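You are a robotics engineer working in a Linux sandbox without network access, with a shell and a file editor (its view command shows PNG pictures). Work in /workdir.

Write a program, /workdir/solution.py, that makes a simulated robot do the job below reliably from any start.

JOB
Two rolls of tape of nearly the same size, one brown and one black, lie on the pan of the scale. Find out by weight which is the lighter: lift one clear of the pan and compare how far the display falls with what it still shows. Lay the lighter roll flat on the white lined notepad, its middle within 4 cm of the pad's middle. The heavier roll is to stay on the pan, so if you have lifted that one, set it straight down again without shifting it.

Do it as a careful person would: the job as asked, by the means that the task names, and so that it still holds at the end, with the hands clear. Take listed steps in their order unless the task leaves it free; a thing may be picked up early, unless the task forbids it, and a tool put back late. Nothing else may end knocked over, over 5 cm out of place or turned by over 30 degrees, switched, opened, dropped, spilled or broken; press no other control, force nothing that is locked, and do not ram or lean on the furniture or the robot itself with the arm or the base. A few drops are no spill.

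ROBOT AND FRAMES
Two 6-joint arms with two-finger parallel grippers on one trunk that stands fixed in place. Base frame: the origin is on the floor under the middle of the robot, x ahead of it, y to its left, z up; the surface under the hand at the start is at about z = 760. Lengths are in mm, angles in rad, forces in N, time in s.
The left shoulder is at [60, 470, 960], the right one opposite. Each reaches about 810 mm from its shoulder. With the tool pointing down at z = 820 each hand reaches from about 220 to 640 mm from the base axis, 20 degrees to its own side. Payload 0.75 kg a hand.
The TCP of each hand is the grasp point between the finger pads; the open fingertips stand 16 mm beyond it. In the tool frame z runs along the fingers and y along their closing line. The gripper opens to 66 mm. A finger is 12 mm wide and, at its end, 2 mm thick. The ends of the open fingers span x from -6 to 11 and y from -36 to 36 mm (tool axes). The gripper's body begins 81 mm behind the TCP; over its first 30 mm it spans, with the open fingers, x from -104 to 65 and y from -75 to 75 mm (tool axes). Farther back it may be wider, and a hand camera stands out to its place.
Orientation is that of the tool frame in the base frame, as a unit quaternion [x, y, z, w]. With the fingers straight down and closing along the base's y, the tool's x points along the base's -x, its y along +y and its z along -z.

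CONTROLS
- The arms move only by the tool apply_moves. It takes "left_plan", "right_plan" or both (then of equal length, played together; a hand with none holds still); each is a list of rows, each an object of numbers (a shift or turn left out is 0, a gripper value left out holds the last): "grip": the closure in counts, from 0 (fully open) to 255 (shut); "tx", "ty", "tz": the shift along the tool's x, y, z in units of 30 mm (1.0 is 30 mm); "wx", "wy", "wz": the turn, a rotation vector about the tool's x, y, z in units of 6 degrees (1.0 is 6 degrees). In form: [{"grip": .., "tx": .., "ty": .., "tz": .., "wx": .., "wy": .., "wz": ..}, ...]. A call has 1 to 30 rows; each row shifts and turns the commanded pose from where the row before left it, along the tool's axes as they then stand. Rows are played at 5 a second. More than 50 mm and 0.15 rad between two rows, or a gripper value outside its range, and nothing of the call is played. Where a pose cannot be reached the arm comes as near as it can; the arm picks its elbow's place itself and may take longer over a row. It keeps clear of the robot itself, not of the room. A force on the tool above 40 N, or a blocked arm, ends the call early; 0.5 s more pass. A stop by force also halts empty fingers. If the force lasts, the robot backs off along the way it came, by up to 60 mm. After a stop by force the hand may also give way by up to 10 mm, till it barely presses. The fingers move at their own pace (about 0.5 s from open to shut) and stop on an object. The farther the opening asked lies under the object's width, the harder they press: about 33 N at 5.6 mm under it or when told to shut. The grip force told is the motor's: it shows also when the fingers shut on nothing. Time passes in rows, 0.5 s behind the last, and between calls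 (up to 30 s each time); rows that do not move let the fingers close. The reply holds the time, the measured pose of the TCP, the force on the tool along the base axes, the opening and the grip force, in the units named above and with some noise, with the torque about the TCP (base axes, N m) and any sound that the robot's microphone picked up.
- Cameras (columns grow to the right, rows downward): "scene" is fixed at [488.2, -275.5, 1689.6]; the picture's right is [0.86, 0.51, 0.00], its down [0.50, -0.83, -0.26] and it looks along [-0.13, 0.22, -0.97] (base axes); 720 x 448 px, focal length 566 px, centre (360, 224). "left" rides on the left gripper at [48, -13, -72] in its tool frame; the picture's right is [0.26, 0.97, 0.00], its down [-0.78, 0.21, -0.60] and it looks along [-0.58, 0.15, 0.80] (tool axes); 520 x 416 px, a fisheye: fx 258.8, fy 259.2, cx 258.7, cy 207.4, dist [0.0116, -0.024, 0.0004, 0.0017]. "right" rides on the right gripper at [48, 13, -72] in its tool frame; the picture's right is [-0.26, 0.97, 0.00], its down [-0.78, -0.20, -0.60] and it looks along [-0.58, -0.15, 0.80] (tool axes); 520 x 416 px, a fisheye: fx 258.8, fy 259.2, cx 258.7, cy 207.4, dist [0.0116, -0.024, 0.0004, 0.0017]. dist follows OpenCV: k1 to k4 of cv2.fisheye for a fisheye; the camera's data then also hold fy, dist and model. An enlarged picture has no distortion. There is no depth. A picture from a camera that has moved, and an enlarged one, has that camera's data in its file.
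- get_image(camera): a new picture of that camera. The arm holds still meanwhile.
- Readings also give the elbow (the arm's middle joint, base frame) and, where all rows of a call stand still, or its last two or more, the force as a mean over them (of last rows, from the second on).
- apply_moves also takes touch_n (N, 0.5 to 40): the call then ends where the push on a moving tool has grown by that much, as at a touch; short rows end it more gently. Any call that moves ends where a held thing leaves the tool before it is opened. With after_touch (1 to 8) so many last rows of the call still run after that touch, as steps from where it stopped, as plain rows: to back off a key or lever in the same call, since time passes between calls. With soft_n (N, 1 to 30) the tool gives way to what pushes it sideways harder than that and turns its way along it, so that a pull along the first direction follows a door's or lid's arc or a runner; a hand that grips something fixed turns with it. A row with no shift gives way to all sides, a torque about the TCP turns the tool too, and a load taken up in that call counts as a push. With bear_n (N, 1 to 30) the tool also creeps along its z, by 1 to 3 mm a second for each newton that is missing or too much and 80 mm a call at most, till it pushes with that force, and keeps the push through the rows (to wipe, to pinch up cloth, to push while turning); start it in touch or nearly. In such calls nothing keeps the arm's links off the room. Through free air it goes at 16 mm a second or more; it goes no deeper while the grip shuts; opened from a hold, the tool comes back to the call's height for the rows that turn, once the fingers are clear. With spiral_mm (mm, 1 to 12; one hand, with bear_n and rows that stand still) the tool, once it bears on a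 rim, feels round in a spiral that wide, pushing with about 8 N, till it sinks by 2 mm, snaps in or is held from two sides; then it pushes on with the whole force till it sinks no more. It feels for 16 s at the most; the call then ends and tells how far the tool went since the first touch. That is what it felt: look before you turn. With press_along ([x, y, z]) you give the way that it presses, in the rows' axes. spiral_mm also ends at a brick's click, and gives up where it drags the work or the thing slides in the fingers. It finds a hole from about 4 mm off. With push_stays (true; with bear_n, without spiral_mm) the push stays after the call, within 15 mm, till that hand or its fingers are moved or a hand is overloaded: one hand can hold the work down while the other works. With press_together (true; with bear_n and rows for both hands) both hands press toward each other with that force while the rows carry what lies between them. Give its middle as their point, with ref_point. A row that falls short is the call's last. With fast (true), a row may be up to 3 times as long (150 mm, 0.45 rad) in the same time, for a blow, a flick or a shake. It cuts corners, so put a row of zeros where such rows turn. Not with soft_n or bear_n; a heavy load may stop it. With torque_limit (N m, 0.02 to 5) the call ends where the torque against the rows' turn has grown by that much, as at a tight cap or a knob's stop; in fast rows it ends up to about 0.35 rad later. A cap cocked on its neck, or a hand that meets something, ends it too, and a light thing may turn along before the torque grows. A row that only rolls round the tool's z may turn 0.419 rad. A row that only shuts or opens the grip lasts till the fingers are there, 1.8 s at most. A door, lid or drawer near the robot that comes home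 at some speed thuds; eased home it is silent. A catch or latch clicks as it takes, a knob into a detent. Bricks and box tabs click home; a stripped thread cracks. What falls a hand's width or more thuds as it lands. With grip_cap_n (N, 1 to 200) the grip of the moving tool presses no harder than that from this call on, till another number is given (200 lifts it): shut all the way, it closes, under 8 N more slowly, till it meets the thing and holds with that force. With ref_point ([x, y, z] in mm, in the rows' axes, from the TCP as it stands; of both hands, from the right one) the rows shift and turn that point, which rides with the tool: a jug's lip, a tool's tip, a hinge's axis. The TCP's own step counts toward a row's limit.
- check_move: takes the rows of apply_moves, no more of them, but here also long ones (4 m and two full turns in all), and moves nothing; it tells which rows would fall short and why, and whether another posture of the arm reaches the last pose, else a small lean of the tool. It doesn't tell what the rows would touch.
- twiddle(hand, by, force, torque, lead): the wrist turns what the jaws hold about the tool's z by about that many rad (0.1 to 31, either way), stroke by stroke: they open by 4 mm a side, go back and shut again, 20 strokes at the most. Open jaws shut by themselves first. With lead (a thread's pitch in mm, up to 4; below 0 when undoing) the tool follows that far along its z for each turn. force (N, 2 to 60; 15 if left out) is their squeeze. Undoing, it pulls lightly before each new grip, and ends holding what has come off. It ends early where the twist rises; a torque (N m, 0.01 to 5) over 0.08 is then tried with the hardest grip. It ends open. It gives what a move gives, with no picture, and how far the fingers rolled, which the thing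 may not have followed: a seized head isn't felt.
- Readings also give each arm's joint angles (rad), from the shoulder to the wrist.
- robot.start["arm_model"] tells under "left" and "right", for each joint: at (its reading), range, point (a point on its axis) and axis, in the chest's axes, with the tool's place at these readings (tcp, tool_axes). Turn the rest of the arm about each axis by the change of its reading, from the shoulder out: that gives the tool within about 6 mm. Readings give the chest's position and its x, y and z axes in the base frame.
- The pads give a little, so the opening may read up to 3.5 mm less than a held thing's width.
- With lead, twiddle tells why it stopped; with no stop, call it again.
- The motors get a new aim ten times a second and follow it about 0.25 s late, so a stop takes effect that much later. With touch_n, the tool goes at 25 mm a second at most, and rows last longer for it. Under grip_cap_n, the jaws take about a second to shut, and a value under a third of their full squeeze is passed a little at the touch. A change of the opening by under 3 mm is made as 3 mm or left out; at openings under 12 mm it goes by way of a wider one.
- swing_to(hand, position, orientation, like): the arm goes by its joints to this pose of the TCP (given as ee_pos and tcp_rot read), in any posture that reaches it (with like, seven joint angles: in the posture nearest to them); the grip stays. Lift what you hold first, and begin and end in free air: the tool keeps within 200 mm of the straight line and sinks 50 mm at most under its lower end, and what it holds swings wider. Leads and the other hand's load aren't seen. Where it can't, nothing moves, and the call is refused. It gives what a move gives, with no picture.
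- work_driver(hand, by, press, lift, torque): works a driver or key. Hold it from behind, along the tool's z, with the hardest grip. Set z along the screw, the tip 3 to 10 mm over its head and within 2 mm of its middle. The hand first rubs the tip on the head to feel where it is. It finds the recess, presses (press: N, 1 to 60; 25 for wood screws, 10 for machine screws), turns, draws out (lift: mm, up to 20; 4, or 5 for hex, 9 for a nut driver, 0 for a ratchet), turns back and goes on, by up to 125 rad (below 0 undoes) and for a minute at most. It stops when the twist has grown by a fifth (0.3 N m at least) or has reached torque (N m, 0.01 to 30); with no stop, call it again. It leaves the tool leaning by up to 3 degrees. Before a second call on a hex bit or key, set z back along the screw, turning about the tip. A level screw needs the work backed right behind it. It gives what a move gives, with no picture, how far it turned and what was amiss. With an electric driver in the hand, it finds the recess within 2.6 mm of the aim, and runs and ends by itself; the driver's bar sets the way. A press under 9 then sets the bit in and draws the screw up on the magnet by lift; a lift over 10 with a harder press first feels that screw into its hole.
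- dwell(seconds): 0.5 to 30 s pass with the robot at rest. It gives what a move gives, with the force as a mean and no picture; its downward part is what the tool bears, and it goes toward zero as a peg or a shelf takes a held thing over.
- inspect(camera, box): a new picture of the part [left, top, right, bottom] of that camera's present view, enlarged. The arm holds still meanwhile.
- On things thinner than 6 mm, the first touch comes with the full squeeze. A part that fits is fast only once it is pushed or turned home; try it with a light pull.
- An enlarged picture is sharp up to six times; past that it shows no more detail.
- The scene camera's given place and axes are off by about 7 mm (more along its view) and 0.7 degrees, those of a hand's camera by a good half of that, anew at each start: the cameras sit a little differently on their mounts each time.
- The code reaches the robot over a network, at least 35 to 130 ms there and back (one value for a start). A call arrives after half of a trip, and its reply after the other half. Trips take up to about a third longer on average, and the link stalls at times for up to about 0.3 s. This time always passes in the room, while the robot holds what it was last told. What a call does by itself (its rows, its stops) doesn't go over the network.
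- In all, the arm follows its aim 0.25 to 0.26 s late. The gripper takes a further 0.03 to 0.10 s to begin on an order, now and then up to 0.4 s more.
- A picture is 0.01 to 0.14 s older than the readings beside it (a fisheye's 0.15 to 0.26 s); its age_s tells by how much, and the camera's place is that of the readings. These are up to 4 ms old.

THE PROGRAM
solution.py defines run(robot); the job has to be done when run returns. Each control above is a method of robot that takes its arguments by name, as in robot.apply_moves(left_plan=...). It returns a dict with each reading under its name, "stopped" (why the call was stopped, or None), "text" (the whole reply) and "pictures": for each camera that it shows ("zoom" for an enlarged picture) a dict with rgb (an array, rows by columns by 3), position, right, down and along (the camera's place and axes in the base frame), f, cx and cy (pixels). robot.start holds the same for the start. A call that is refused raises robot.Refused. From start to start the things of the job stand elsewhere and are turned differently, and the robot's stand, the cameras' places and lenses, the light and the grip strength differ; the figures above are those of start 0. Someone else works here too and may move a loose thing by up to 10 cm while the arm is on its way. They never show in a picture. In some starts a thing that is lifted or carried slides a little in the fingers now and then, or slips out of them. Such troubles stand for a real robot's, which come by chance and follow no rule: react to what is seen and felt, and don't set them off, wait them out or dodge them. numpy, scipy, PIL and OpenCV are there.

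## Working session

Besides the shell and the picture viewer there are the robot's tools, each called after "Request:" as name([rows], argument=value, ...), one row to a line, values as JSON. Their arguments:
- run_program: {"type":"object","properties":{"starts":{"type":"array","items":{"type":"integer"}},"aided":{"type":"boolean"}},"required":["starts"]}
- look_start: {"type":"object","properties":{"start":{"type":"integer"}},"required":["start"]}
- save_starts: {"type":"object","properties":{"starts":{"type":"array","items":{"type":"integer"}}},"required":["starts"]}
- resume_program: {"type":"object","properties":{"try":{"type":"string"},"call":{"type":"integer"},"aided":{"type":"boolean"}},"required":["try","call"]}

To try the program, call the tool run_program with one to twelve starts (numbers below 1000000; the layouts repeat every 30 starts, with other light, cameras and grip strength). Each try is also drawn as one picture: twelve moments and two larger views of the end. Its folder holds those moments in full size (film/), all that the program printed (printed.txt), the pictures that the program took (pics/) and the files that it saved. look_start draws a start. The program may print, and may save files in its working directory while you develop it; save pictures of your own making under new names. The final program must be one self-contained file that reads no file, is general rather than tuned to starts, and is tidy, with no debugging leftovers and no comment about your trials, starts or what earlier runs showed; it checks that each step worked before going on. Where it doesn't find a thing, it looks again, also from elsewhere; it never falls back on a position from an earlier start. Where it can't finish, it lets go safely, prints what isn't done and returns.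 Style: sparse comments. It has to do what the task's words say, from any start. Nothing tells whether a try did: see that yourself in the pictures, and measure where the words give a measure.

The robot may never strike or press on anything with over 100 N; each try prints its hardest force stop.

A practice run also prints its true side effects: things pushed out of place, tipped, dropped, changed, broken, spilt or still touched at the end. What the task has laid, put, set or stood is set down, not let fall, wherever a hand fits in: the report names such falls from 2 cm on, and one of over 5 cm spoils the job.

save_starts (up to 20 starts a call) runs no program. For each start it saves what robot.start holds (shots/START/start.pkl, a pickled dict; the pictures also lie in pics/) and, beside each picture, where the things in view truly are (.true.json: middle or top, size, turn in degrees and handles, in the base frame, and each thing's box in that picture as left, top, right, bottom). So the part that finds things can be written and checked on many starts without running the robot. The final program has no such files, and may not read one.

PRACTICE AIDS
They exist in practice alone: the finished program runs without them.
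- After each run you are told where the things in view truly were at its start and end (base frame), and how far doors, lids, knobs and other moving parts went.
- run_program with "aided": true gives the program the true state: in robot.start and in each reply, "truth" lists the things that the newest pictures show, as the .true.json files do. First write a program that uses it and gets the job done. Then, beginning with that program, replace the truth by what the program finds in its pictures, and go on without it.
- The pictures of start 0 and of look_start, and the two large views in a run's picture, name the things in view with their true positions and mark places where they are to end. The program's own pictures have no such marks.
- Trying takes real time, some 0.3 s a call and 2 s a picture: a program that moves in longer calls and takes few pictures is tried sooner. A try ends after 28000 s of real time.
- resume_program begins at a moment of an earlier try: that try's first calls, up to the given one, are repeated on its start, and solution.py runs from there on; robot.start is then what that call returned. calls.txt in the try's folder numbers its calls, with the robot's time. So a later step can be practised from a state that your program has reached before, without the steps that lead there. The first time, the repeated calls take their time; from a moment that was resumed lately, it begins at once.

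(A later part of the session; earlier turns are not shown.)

View /workdir/runs/031_start2019/film.png

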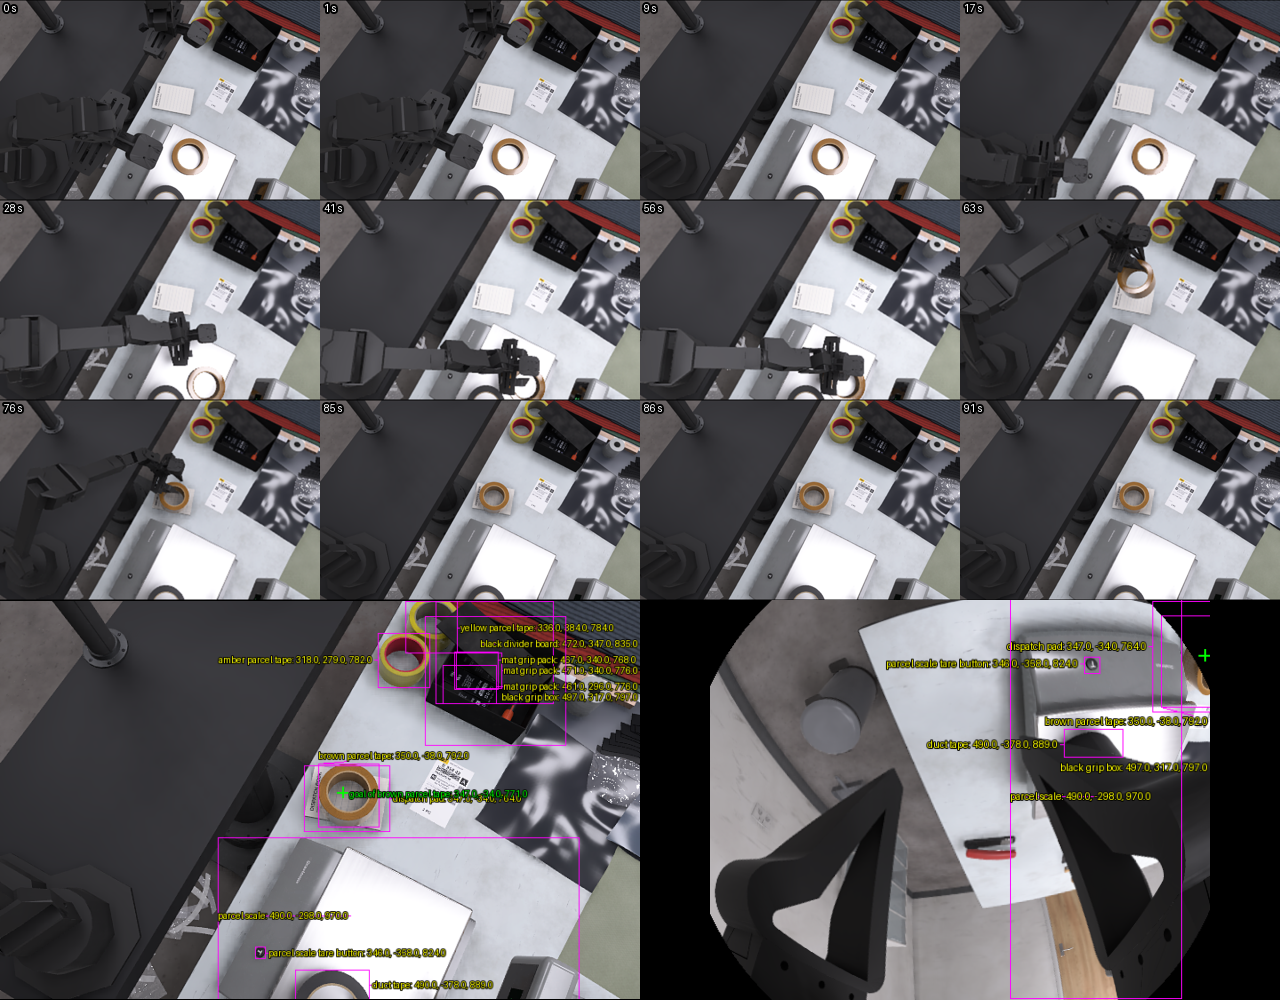

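Request:
run_program(starts=[2020,2021,2022,2023,2024,2025,2026,2027,2028,2029])

```text
start 2020: the program ran to its end; ended at 69 s after 53 calls; force stops 0; side effects: none; picture: runs/032_start2020/film.png
truly, at the start (base frame, mm): brown parcel tape middle [490.0, -296.0, 889.0], turned -90.0 degrees; dispatch pad middle [414.0, -55.0, 764.0], turned 20.0 degrees; parcel scale tare button middle [346.0, -436.0, 824.0], slid to -0.0 (shut 0.0, open 2.0); duct tape middle [490.0, -456.0, 889.0], turned -90.0 degrees; parcel scale middle [490.0, -376.0, 970.0], turned -90.0 degrees; shipping label middle [505.0, 115.0, 761.0], its own corners [[464.0, 52.0, 761.0], [540.0, 48.0, 761.0], [546.0, 178.0, 761.0], [470.0, 182.0, 761.0]], 100% lying open; amber parcel tape middle [318.0, 329.0, 782.0], turned -90.0 degrees; mat grip pack middle [463.0, 301.0, 776.0], turned -93.0 degrees
truly, at the end (base frame, mm): brown parcel tape middle [417.0, -51.0, 792.0], turned -55.0 degrees; dispatch pad middle [415.0, -54.0, 764.0], turned 20.0 degrees; parcel scale tare button middle [346.0, -436.0, 824.0], slid to -0.0 (shut 0.0, open 2.0); duct tape middle [490.0, -456.0, 889.0], turned -90.0 degrees; yellow parcel tape middle [336.0, 434.0, 784.0], turned -90.0 degrees; amber parcel tape middle [318.0, 329.0, 782.0], turned -90.0 degrees; parcel scale middle [490.0, -376.0, 970.0], turned -90.0 degrees; mat grip pack middle [471.0, 390.0, 776.0], turned -93.0 degrees; mat grip pack middle [461.0, 346.0, 776.0], turned -93.0 degrees; black grip box middle [497.0, 367.0, 797.0], turned -93.0 degrees; mat grip pack middle [469.0, 345.0, 768.0], turned -93.0 degrees; mat grip pack middle [463.0, 301.0, 776.0], turned -93.0 degrees
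truly, parts that move: parcel scale tare button slides from 0 (shut) to 2 (open) mm: -0 at the start, -0 to -0 on the way, -0 at the end; stapler arm turns from 0 (shut) to 9 (open) degrees: -0 at the start, -0 to -0 on the way, -0 at the end
The brown roll weighs 200 g, the black one 240 g.
The brown roll lies 3 mm from the notepad's middle.
The black roll lies on the pan.

start 2021: the program ran to its end; ended at 58 s after 48 calls; force stops 0; side effects: none; picture: runs/032_start2021/film.png
truly, at the start (base frame, mm): brown parcel tape middle [490.0, -147.0, 889.0], turned -90.0 degrees; dispatch pad middle [346.0, 54.0, 764.0], turned -114.0 degrees; duct tape middle [490.0, -307.0, 889.0], turned -90.0 degrees; parcel scale tare button middle [346.0, -287.0, 824.0], slid to -0.0 (shut 0.0, open 2.0); parcel scale middle [490.0, -227.0, 970.0], turned -90.0 degrees; shipping label middle [505.0, 115.0, 761.0], its own corners [[464.0, 52.0, 761.0], [540.0, 48.0, 761.0], [546.0, 178.0, 761.0], [470.0, 182.0, 761.0]], 100% lying open; amber parcel tape middle [318.0, 329.0, 782.0], turned -90.0 degrees
truly, at the end (base frame, mm): brown parcel tape middle [339.0, 60.0, 792.0], turned -63.0 degrees; dispatch pad middle [346.0, 54.0, 764.0], turned -114.0 degrees; yellow parcel tape middle [336.0, 434.0, 784.0], turned -90.0 degrees; black divider board middle [472.0, 397.0, 835.0], turned -112.0 degrees; parcel scale tare button middle [346.0, -287.0, 824.0], slid to -0.0 (shut 0.0, open 2.0); amber parcel tape middle [318.0, 329.0, 782.0], turned -90.0 degrees; duct tape middle [490.0, -307.0, 889.0], turned -90.0 degrees; mat grip pack middle [471.0, 390.0, 776.0], turned -93.0 degrees; mat grip pack middle [461.0, 346.0, 776.0],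 turned -93.0 degrees; black grip box middle [497.0, 367.0, 797.0], turned -93.0 degrees; mat grip pack middle [469.0, 345.0, 768.0], turned -93.0 degrees; mat grip pack middle [463.0, 301.0, 776.0], turned -93.0 degrees
truly, parts that move: parcel scale tare button slides from 0 (shut) to 2 (open) mm: -0 at the start, -0 to -0 on the way, -0 at the end
The brown roll weighs 200 g, the black one 240 g.
The brown roll lies 8 mm from the notepad's middle.
The black roll lies on the pan.

start 2022: the program ran to its end; ended at 59 s after 51 calls; force stops 0; side effects: none; picture: runs/032_start2022/film.png
truly, at the start (base frame, mm): brown parcel tape middle [490.0, -323.0, 889.0], turned -90.0 degrees; dispatch pad middle [333.0, -112.0, 764.0], turned -156.0 degrees; black divider board middle [472.0, 397.0, 835.0], turned -112.0 degrees; parcel scale tare button middle [346.0, -463.0, 824.0], slid to -0.0 (shut 0.0, open 2.0); duct tape middle [490.0, -483.0, 889.0], turned -90.0 degrees; yellow parcel tape middle [336.0, 434.0, 784.0], turned -90.0 degrees; mat grip pack middle [470.0, 434.0, 776.0], turned -93.0 degrees; white ballpoint pen middle [383.0, 491.0, 766.0], turned -93.0 degrees; parcel scale middle [490.0, -403.0, 970.0], turned -90.0 degrees; black grip box middle [497.0, 367.0, 797.0], turned -93.0 degrees; mat grip pack middle [461.0, 346.0, 776.0], turned -93.0 degrees; amber parcel tape middle [318.0, 329.0, 782.0], turned -90.0 degrees; white ballpoint pen middle [533.0, 472.0, 766.0], turned -91.0 degrees; mat grip pack middle [463.0, 301.0, 776.0], turned -93.0 degrees; mat grip pack middle [459.0, 301.0, 768.0], turned -93.0 degrees; orange crayon marker middle [559.0, 356.0, 774.0], turned 177.0 degrees
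truly, at the end (base frame, mm): brown parcel tape middle [331.0, -106.0, 792.0], turned -54.0 degrees; dispatch pad middle [332.0, -111.0, 764.0], turned -156.0 degrees; parcel scale tare button middle [346.0, -463.0, 824.0], slid to -0.0 (shut 0.0, open 2.0); duct tape middle [490.0, -483.0, 889.0], turned -90.0 degrees; parcel scale middle [490.0, -403.0, 970.0], turned -90.0 degrees; amber parcel tape middle [318.0, 329.0, 782.0], turned -90.0 degrees; black grip box middle [497.0, 367.0, 797.0], turned -93.0 degrees
truly, parts that move: parcel scale tare button slides from 0 (shut) to 2 (open) mm: -0 at the start, -0 to -0 on the way, -0 at the end; stapler arm turns from 0 (shut) to 9 (open) degrees: -0 at the start, -0 to -0 on the way, -0 at the end
The brown roll weighs 200 g, the black one 240 g.
The brown roll lies 6 mm from the notepad's middle.
The black roll lies on the pan.

start 2023: the program ran to its end; ended at 111 s after 85 calls; force stops 0; side effects: none; picture: runs/032_start2023/film.png
truly, at the start (base frame, mm): brown parcel tape middle [440.0, -69.0, 889.0], turned -90.0 degrees; dispatch pad middle [310.0, 141.0, 764.0], turned -90.0 degrees; parcel scale tare button middle [296.0, -209.0, 824.0], slid to -0.0 (shut 0.0, open 2.0); duct tape middle [440.0, -229.0, 889.0], turned -90.0 degrees; parcel scale middle [440.0, -149.0, 970.0], turned -90.0 degrees; amber parcel tape middle [268.0, 329.0, 782.0], turned -90.0 degrees; black divider board middle [422.0, 397.0, 835.0], turned -112.0 degrees; mat grip pack middle [413.0, 301.0, 776.0], turned -93.0 degrees; mat grip pack middle [411.0, 346.0, 776.0], turned -93.0 degrees; shipping label middle [455.0, 115.0, 761.0], its own corners [[414.0, 52.0, 761.0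], [490.0, 48.0, 761.0], [496.0, 178.0, 761.0], [420.0, 182.0, 761.0]], 100% lying open; mat grip pack middle [419.0, 345.0, 768.0], turned -93.0 degrees; black grip box middle [447.0, 367.0, 797.0], turned -93.0 degrees; yellow parcel tape middle [286.0, 434.0, 784.0], turned -90.0 degrees; mat grip pack middle [421.0, 390.0, 776.0], turned -93.0 degrees; orange crayon marker middle [509.0, 356.0, 774.0], turned 177.0 degrees; mat grip pack middle [420.0, 434.0, 776.0], turned -93.0 degrees
truly, at the end (base frame, mm): brown parcel tape middle [319.0, 156.0, 792.0], turned -31.0 degrees; dispatch pad middle [312.0, 140.0, 764.0], turned -90.0 degrees; yellow parcel tape middle [286.0, 434.0, 784.0], turned -90.0 degrees; white ballpoint pen middle [333.0, 491.0, 766.0], turned -93.0 degrees; black divider board middle [422.0, 397.0, 835.0], turned -112.0 degrees; mat grip pack middle [421.0, 390.0, 776.0], turned -93.0 degrees; amber parcel tape middle [268.0, 329.0, 782.0], turned -90.0 degrees; black grip box middle [447.0, 367.0, 797.0], turned -93.0 degrees; mat grip pack middle [411.0, 346.0, 776.0], turned -93.0 degrees; mat grip pack middle [419.0, 345.0, 768.0], turned -93.0 degrees; mat grip pack middle [413.0, 301.0, 776.0], turned -93.0 degrees; duct tape middle [440.0, -229.0, 889.0], turned -90.0 degrees; orange crayon marker middle [509.0, 356.0, 774.0], turned 177.0 degrees; parcel scale tare button middle [296.0, -209.0, 824.0], slid to -0.0 (shut 0.0, open 2.0); small white box middle [577.0, 443.0, 774.0], turned -94.0 degrees; grey doormat middle [519.0, 806.0, 775.0], its own corners [[134.0, 1101.0, 730.0], [130.0, 583.0, 731.0], [913.0, 526.0, 778.0], [929.0, 1011.0, 778.0]], 100% lying open
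truly, parts that move: parcel scale tare button slides from 0 (shut) to 2 (open) mm: -0 at the start, -0 to -0 on the way, -0 at the end
The brown roll weighs 200 g, the black one 240 g.
The brown roll lies 16 mm from the notepad's middle.
The black roll lies on the pan.

start 2024: the program ran to its end; ended at 57 s after 49 calls; force stops 0; side effects: none; picture: runs/032_start2024/film.png
truly, at the start (base frame, mm): brown parcel tape middle [490.0, -156.0, 889.0], turned -90.0 degrees; dispatch pad middle [335.0, 52.0, 764.0], turned 129.0 degrees; parcel scale tare button middle [346.0, -296.0, 824.0], slid to -0.0 (shut 0.0, open 2.0); duct tape middle [490.0, -316.0, 889.0], turned -90.0 degrees; parcel scale middle [490.0, -236.0, 970.0], turned -90.0 degrees; amber parcel tape middle [318.0, 329.0, 782.0], turned -90.0 degrees; shipping label middle [505.0, 115.0, 761.0], its own corners [[464.0, 52.0, 761.0], [540.0, 48.0, 761.0], [546.0, 178.0, 761.0], [470.0, 182.0, 761.0]], 100% lying open; mat grip pack middle [463.0, 301.0, 776.0], turned -93.0 degrees; mat grip pack middle [461.0, 346.0, 776.0], turned -93.0 degrees; black divider board middle [472.0, 397.0, 835.0], turned -111.0 degrees; mat grip pack middle [469.0, 345.0, 768.0], turned -93.0 degrees
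truly, at the end (base frame, mm): brown parcel tape middle [327.0, 45.0, 792.0], turned -49.0 degrees; dispatch pad middle [335.0, 52.0, 764.0], turned 129.0 degrees; yellow parcel tape middle [336.0, 434.0, 784.0], turned -90.0 degrees; black divider board middle [472.0, 397.0, 835.0], turned -111.0 degrees; amber parcel tape middle [318.0, 329.0, 782.0], turned -90.0 degrees; parcel scale tare button middle [346.0, -296.0, 824.0], slid to -0.0 (shut 0.0, open 2.0); duct tape middle [490.0, -316.0, 889.0], turned -90.0 degrees; mat grip pack middle [471.0, 390.0, 776.0], turned -93.0 degrees; mat grip pack middle [467.0, 390.0, 768.0], turned -93.0 degrees; mat grip pack middle [461.0, 346.0, 776.0], turned -93.0 degrees; black grip box middle [497.0, 367.0, 797.0], turned -93.0 degrees; mat grip pack middle [469.0, 345.0, 768.0], turned -93.0 degrees; mat grip pack middle [463.0, 301.0, 776.0], turned -93.0 degrees
truly, parts that move: parcel scale tare button slides from 0 (shut) to 2 (open) mm: -0 at the start, -0 to -0 on the way, -0 at the end
The brown roll weighs 200 g, the black one 240 g.
The brown roll lies 10 mm from the notepad's middle.
The black roll lies on the pan.

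start 2025: the program ran to its end; ended at 66 s after 53 calls; force stops 0; side effects: none; picture: runs/032_start2025/film.png
truly, at the start (base frame, mm): brown parcel tape middle [440.0, -160.0, 889.0], turned -90.0 degrees; dispatch pad middle [310.0, 50.0, 764.0], turned -90.0 degrees; duct tape middle [440.0, -320.0, 889.0], turned -90.0 degrees; parcel scale tare button middle [296.0, -300.0, 824.0], slid to -0.0 (shut 0.0, open 2.0); parcel scale middle [440.0, -240.0, 970.0], turned -90.0 degrees; shipping label middle [455.0, 65.0, 761.0], its own corners [[414.0, 2.0, 761.0], [490.0, -2.0, 761.0], [496.0, 128.0, 761.0], [420.0, 132.0, 761.0]], 100% lying open; amber parcel tape middle [268.0, 279.0, 782.0], turned -90.0 degrees; mat grip pack middle [413.0, 251.0, 776.0], turned -93.0 degrees; mat grip pack middle [409.0, 251.0, 768.0], turned -93.0 degrees; black divider board middle [422.0, 347.0, 835.0], turned -112.0 degrees; mat grip pack middle [411.0, 296.0, 776.0], turned -93.0 degrees; mat grip pack middle [419.0, 295.0, 768.0], turned -93.0 degrees; black grip box middle [447.0, 317.0, 797.0], turned -93.0 degrees; mat grip pack middle [421.0, 340.0, 776.0], turned -93.0 degrees; yellow parcel tape middle [286.0, 384.0, 784.0], turned -90.0 degrees; mat grip pack middle [417.0, 340.0, 768.0], turned -93.0 degrees
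truly, at the end (base frame, mm): brown parcel tape middle [313.0, 50.0, 792.0], turned -54.0 degrees; dispatch pad middle [310.0, 50.0, 764.0], turned -90.0 degrees; yellow parcel tape middle [286.0, 384.0, 784.0], turned -90.0 degrees; duct tape middle [440.0, -320.0, 889.0], turned -90.0 degrees; black divider board middle [422.0, 347.0, 835.0], turned -112.0 degrees; parcel scale tare button middle [296.0, -300.0, 824.0], slid to -0.0 (shut 0.0, open 2.0); mat grip pack middle [421.0, 340.0, 776.0], turned -93.0 degrees; amber parcel tape middle [268.0, 279.0, 782.0], turned -90.0 degrees; black grip box middle [447.0, 317.0, 797.0], turned -93.0 degrees; mat grip pack middle [411.0, 296.0, 776.0], turned -93.0 degrees; grey doormat middle [519.0, 756.0, 775.0], its own corners [[134.0, 1051.0, 730.0], [130.0, 533.0, 731.0], [913.0, 476.0, 778.0], [929.0, 961.0, 778.0]], 100% lying open; mat grip pack middle [419.0, 295.0, 768.0], turned -93.0 degrees; grey doormat middle [527.0, 752.0, 770.0], its own corners [[141.0, 1048.0, 729.0], [135.0, 530.0, 729.0], [919.0, 475.0, 773.0], [937.0, 960.0, 773.0]], 100% lying open; parcel scale middle [440.0, -240.0, 970.0], turned -90.0 degrees; mat grip pack middle [413.0, 251.0, 776.0], turned -93.0 degrees
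truly, parts that move: parcel scale tare button slides from 0 (shut) to 2 (open) mm: -0 at the start, -0 to -0 on the way, -0 at the end
The brown roll weighs 200 g, the black one 240 g.
The brown roll lies 3 mm from the notepad's middle.
The black roll lies on the pan.

start 2026: the program ran to its end; ended at 66 s after 51 calls; force stops 0; side effects: none; picture: runs/032_start2026/film.png
truly, at the start (base frame, mm): brown parcel tape middle [440.0, -137.0, 889.0], turned -90.0 degrees; dispatch pad middle [310.0, 73.0, 764.0], turned -90.0 degrees; duct tape middle [440.0, -297.0, 889.0], turned -90.0 degrees; parcel scale tare button middle [296.0, -277.0, 824.0], slid to -0.0 (shut 0.0, open 2.0); parcel scale middle [440.0, -217.0, 970.0], turned -90.0 degrees; amber parcel tape middle [268.0, 279.0, 782.0], turned -90.0 degrees; shipping label middle [455.0, 65.0, 761.0], its own corners [[414.0, 2.0, 761.0], [490.0, -2.0, 761.0], [496.0, 128.0, 761.0], [420.0, 132.0, 761.0]], 100% lying open; mat grip pack middle [413.0, 251.0, 776.0], turned -93.0 degrees; black divider board middle [422.0, 347.0, 835.0], turned -112.0 degrees; mat grip pack middle [411.0, 296.0, 776.0], turned -93.0 degrees; black grip box middle [447.0, 317.0, 797.0], turned -93.0 degrees; yellow parcel tape middle [286.0, 384.0, 784.0], turned -90.0 degrees; mat grip pack middle [421.0, 340.0, 776.0], turned -93.0 degrees; mat grip pack middle [417.0, 340.0, 768.0], turned -93.0 degrees; orange crayon marker middle [509.0, 306.0, 774.0], turned 177.0 degrees; mat grip pack middle [420.0, 384.0, 776.0], turned -93.0 degrees
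truly, at the end (base frame, mm): brown parcel tape middle [304.0, 81.0, 792.0], turned -32.0 degrees; dispatch pad middle [311.0, 75.0, 764.0], turned -90.0 degrees; black divider board middle [422.0, 347.0, 835.0], turned -112.0 degrees; duct tape middle [440.0, -297.0, 889.0], turned -90.0 degrees; parcel scale tare button middle [296.0, -277.0, 824.0], slid to -0.0 (shut 0.0, open 2.0); amber parcel tape middle [268.0, 279.0, 782.0], turned -90.0 degrees; black grip box middle [447.0, 317.0, 797.0], turned -93.0 degrees; mat grip pack middle [411.0, 296.0, 776.0], turned -93.0 degrees; grey doormat middle [519.0, 756.0, 775.0], its own corners [[134.0, 1051.0, 730.0], [130.0, 533.0, 731.0], [913.0, 476.0, 778.0], [929.0, 961.0, 778.0]], 100% lying open; mat grip pack middle [419.0, 295.0, 768.0], turned -93.0 degrees; grey doormat middle [527.0, 752.0, 770.0], its own corners [[141.0, 1048.0, 729.0], [135.0, 530.0, 729.0], [919.0, 475.0, 773.0], [937.0, 960.0, 773.0]], 100% lying open; mat grip pack middle [413.0, 251.0, 776.0], turned -93.0 degrees
truly, parts that move: parcel scale tare button slides from 0 (shut) to 2 (open) mm: -0 at the start, -0 to -0 on the way, -0 at the end
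The brown roll weighs 200 g, the black one 240 g.
The brown roll lies 9 mm from the notepad's middle.
The black roll lies on the pan.

start 2027: the program ran to its end; ended at 41 s after 21 calls; force stops 0; side effects: none; picture: runs/032_start2027/film.png
truly, at the start (base frame, mm): brown parcel tape middle [540.0, -123.0, 889.0], turned -90.0 degrees; dispatch pad middle [410.0, 87.0, 764.0], turned -90.0 degrees; amber parcel tape middle [368.0, 329.0, 782.0], turned -90.0 degrees; shipping label middle [555.0, 115.0, 761.0], its own corners [[514.0, 52.0, 761.0], [590.0, 48.0, 761.0], [596.0, 178.0, 761.0], [520.0, 182.0, 761.0]], 100% lying open
truly, at the end (base frame, mm): brown parcel tape middle [540.0, -123.0, 889.0], turned -90.0 degrees; dispatch pad middle [410.0, 87.0, 764.0], turned -90.0 degrees; yellow parcel tape middle [386.0, 434.0, 784.0], turned -90.0 degrees; white ballpoint pen middle [432.0, 491.0, 766.0], turned -93.0 degrees; black divider board middle [522.0, 397.0, 835.0], turned -111.0 degrees; amber parcel tape middle [368.0, 329.0, 782.0], turned -90.0 degrees; parcel scale tare button middle [396.0, -263.0, 824.0], slid to -0.0 (shut 0.0, open 2.0); mat grip pack middle [521.0, 390.0, 776.0], turned -93.0 degrees; duct tape middle [540.0, -283.0, 889.0], turned -90.0 degrees; mat grip pack middle [511.0, 346.0, 776.0], turned -93.0 degrees; black grip box middle [547.0, 367.0, 797.0], turned -93.0 degrees; mat grip pack middle [519.0, 345.0, 768.0], turned -93.0 degrees
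truly, parts that move: parcel scale tare button slides from 0 (shut) to 2 (open) mm: -0 at the start, -0 to -0 on the way, -0 at the end
Not done: the notepad was not found.

start 2028: the program ran to its end; ended at 58 s after 48 calls; force stops 0; side effects: none; picture: runs/032_start2028/film.png
truly, at the start (base frame, mm): brown parcel tape middle [440.0, -109.0, 889.0], turned -90.0 degrees; dispatch pad middle [310.0, 101.0, 764.0], turned -90.0 degrees; duct tape middle [440.0, -269.0, 889.0], turned -90.0 degrees; parcel scale tare button middle [296.0, -249.0, 824.0], slid to -0.0 (shut 0.0, open 2.0); parcel scale middle [440.0, -189.0, 970.0], turned -90.0 degrees; amber parcel tape middle [268.0, 279.0, 782.0], turned -90.0 degrees; mat grip pack middle [413.0, 251.0, 776.0], turned -93.0 degrees; shipping label middle [455.0, 65.0, 761.0], its own corners [[414.0, 2.0, 761.0], [490.0, -2.0, 761.0], [496.0, 128.0, 761.0], [420.0, 132.0, 761.0]], 100% lying open; black divider board middle [422.0, 347.0, 835.0], turned -111.0 degrees; mat grip pack middle [411.0, 296.0, 776.0], turned -93.0 degrees; mat grip pack middle [419.0, 295.0, 768.0], turned -93.0 degrees; black grip box middle [447.0, 317.0, 797.0], turned -93.0 degrees; yellow parcel tape middle [286.0, 384.0, 784.0], turned -90.0 degrees; mat grip pack middle [421.0, 340.0, 776.0], turned -93.0 degrees; mat grip pack middle [417.0, 340.0, 768.0], turned -93.0 degrees; orange crayon marker middle [509.0, 306.0, 774.0], turned 177.0 degrees
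truly, at the end (base frame, mm): brown parcel tape middle [312.0, 93.0, 792.0], turned -35.0 degrees; dispatch pad middle [310.0, 101.0, 764.0], turned -90.0 degrees; yellow parcel tape middle [286.0, 384.0, 784.0], turned -90.0 degrees; black divider board middle [422.0, 347.0, 835.0], turned -111.0 degrees; duct tape middle [440.0, -269.0, 889.0], turned -90.0 degrees; mat grip pack middle [421.0, 340.0, 776.0], turned -93.0 degrees; parcel scale tare button middle [296.0, -249.0, 824.0], slid to -0.0 (shut 0.0, open 2.0); amber parcel tape middle [268.0, 279.0, 782.0], turned -90.0 degrees; black grip box middle [447.0, 317.0, 797.0], turned -93.0 degrees; mat grip pack middle [411.0, 296.0, 776.0], turned -93.0 degrees; grey doormat middle [518.0, 757.0, 775.0], its own corners [[134.0, 1051.0, 730.0], [130.0, 533.0, 731.0], [913.0, 476.0, 778.0], [929.0, 961.0, 778.0]], 100% lying open; mat grip pack middle [419.0, 295.0, 768.0], turned -93.0 degrees; grey doormat middle [527.0, 753.0, 770.0], its own corners [[140.0, 1048.0, 729.0], [135.0, 530.0, 729.0], [919.0, 475.0, 773.0], [936.0, 960.0, 773.0]], 100% lying open; mat grip pack middle [413.0, 251.0, 776.0], turned -93.0 degrees; mat grip pack middle [409.0, 251.0, 768.0], turned -93.0 degrees
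truly, parts that move: parcel scale tare button slides from 0 (shut) to 2 (open) mm: -0 at the start, -0 to -0 on the way, -0 at the end
The brown roll weighs 200 g, the black one 240 g.
The brown roll lies 10 mm from the notepad's middle.
The black roll lies on the pan.

start 2029: the program ran to its end; ended at 60 s after 50 calls; force stops 0; side effects: none; picture: runs/032_start2029/film.png
truly, at the start (base frame, mm): brown parcel tape middle [490.0, -137.0, 889.0], turned -90.0 degrees; dispatch pad middle [374.0, 48.0, 764.0], turned -137.0 degrees; parcel scale tare button middle [346.0, -277.0, 824.0], slid to -0.0 (shut 0.0, open 2.0); duct tape middle [490.0, -297.0, 889.0], turned -90.0 degrees; parcel scale middle [490.0, -217.0, 970.0], turned -90.0 degrees; amber parcel tape middle [318.0, 329.0, 782.0], turned -90.0 degrees; shipping label middle [505.0, 115.0, 761.0], its own corners [[464.0, 52.0, 761.0], [540.0, 48.0, 761.0], [546.0, 178.0, 761.0], [470.0, 182.0, 761.0]], 100% lying open; mat grip pack middle [463.0, 301.0, 776.0], turned -93.0 degrees; mat grip pack middle [461.0, 346.0, 776.0], turned -93.0 degrees; black divider board middle [472.0, 397.0, 835.0], turned -112.0 degrees; mat grip pack middle [469.0, 345.0, 768.0], turned -93.0 degrees; yellow parcel tape middle [336.0, 434.0, 784.0], turned -90.0 degrees
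truly, at the end (base frame, mm): brown parcel tape middle [378.0, 40.0, 792.0], turned -74.0 degrees; dispatch pad middle [374.0, 48.0, 764.0], turned -137.0 degrees; yellow parcel tape middle [336.0, 434.0, 784.0], turned -90.0 degrees; black divider board middle [472.0, 397.0, 835.0], turned -112.0 degrees; amber parcel tape middle [318.0, 329.0, 782.0], turned -90.0 degrees; parcel scale tare button middle [346.0, -277.0, 824.0], slid to -0.0 (shut 0.0, open 2.0); duct tape middle [490.0, -297.0, 889.0], turned -90.0 degrees; mat grip pack middle [471.0, 390.0, 776.0], turned -93.0 degrees; mat grip pack middle [461.0, 346.0, 776.0], turned -93.0 degrees; black grip box middle [497.0, 367.0, 797.0], turned -93.0 degrees; mat grip pack middle [469.0, 345.0, 768.0], turned -93.0 degrees; mat grip pack middle [463.0, 301.0, 776.0], turned -93.0 degrees
truly, parts that move: parcel scale tare button slides from 0 (shut) to 2 (open) mm: -0 at the start, -0 to -0 on the way, -0 at the end
The brown roll weighs 200 g, the black one 240 g.
The brown roll lies 9 mm from the notepad's middle.
The black roll lies on the pan.
```

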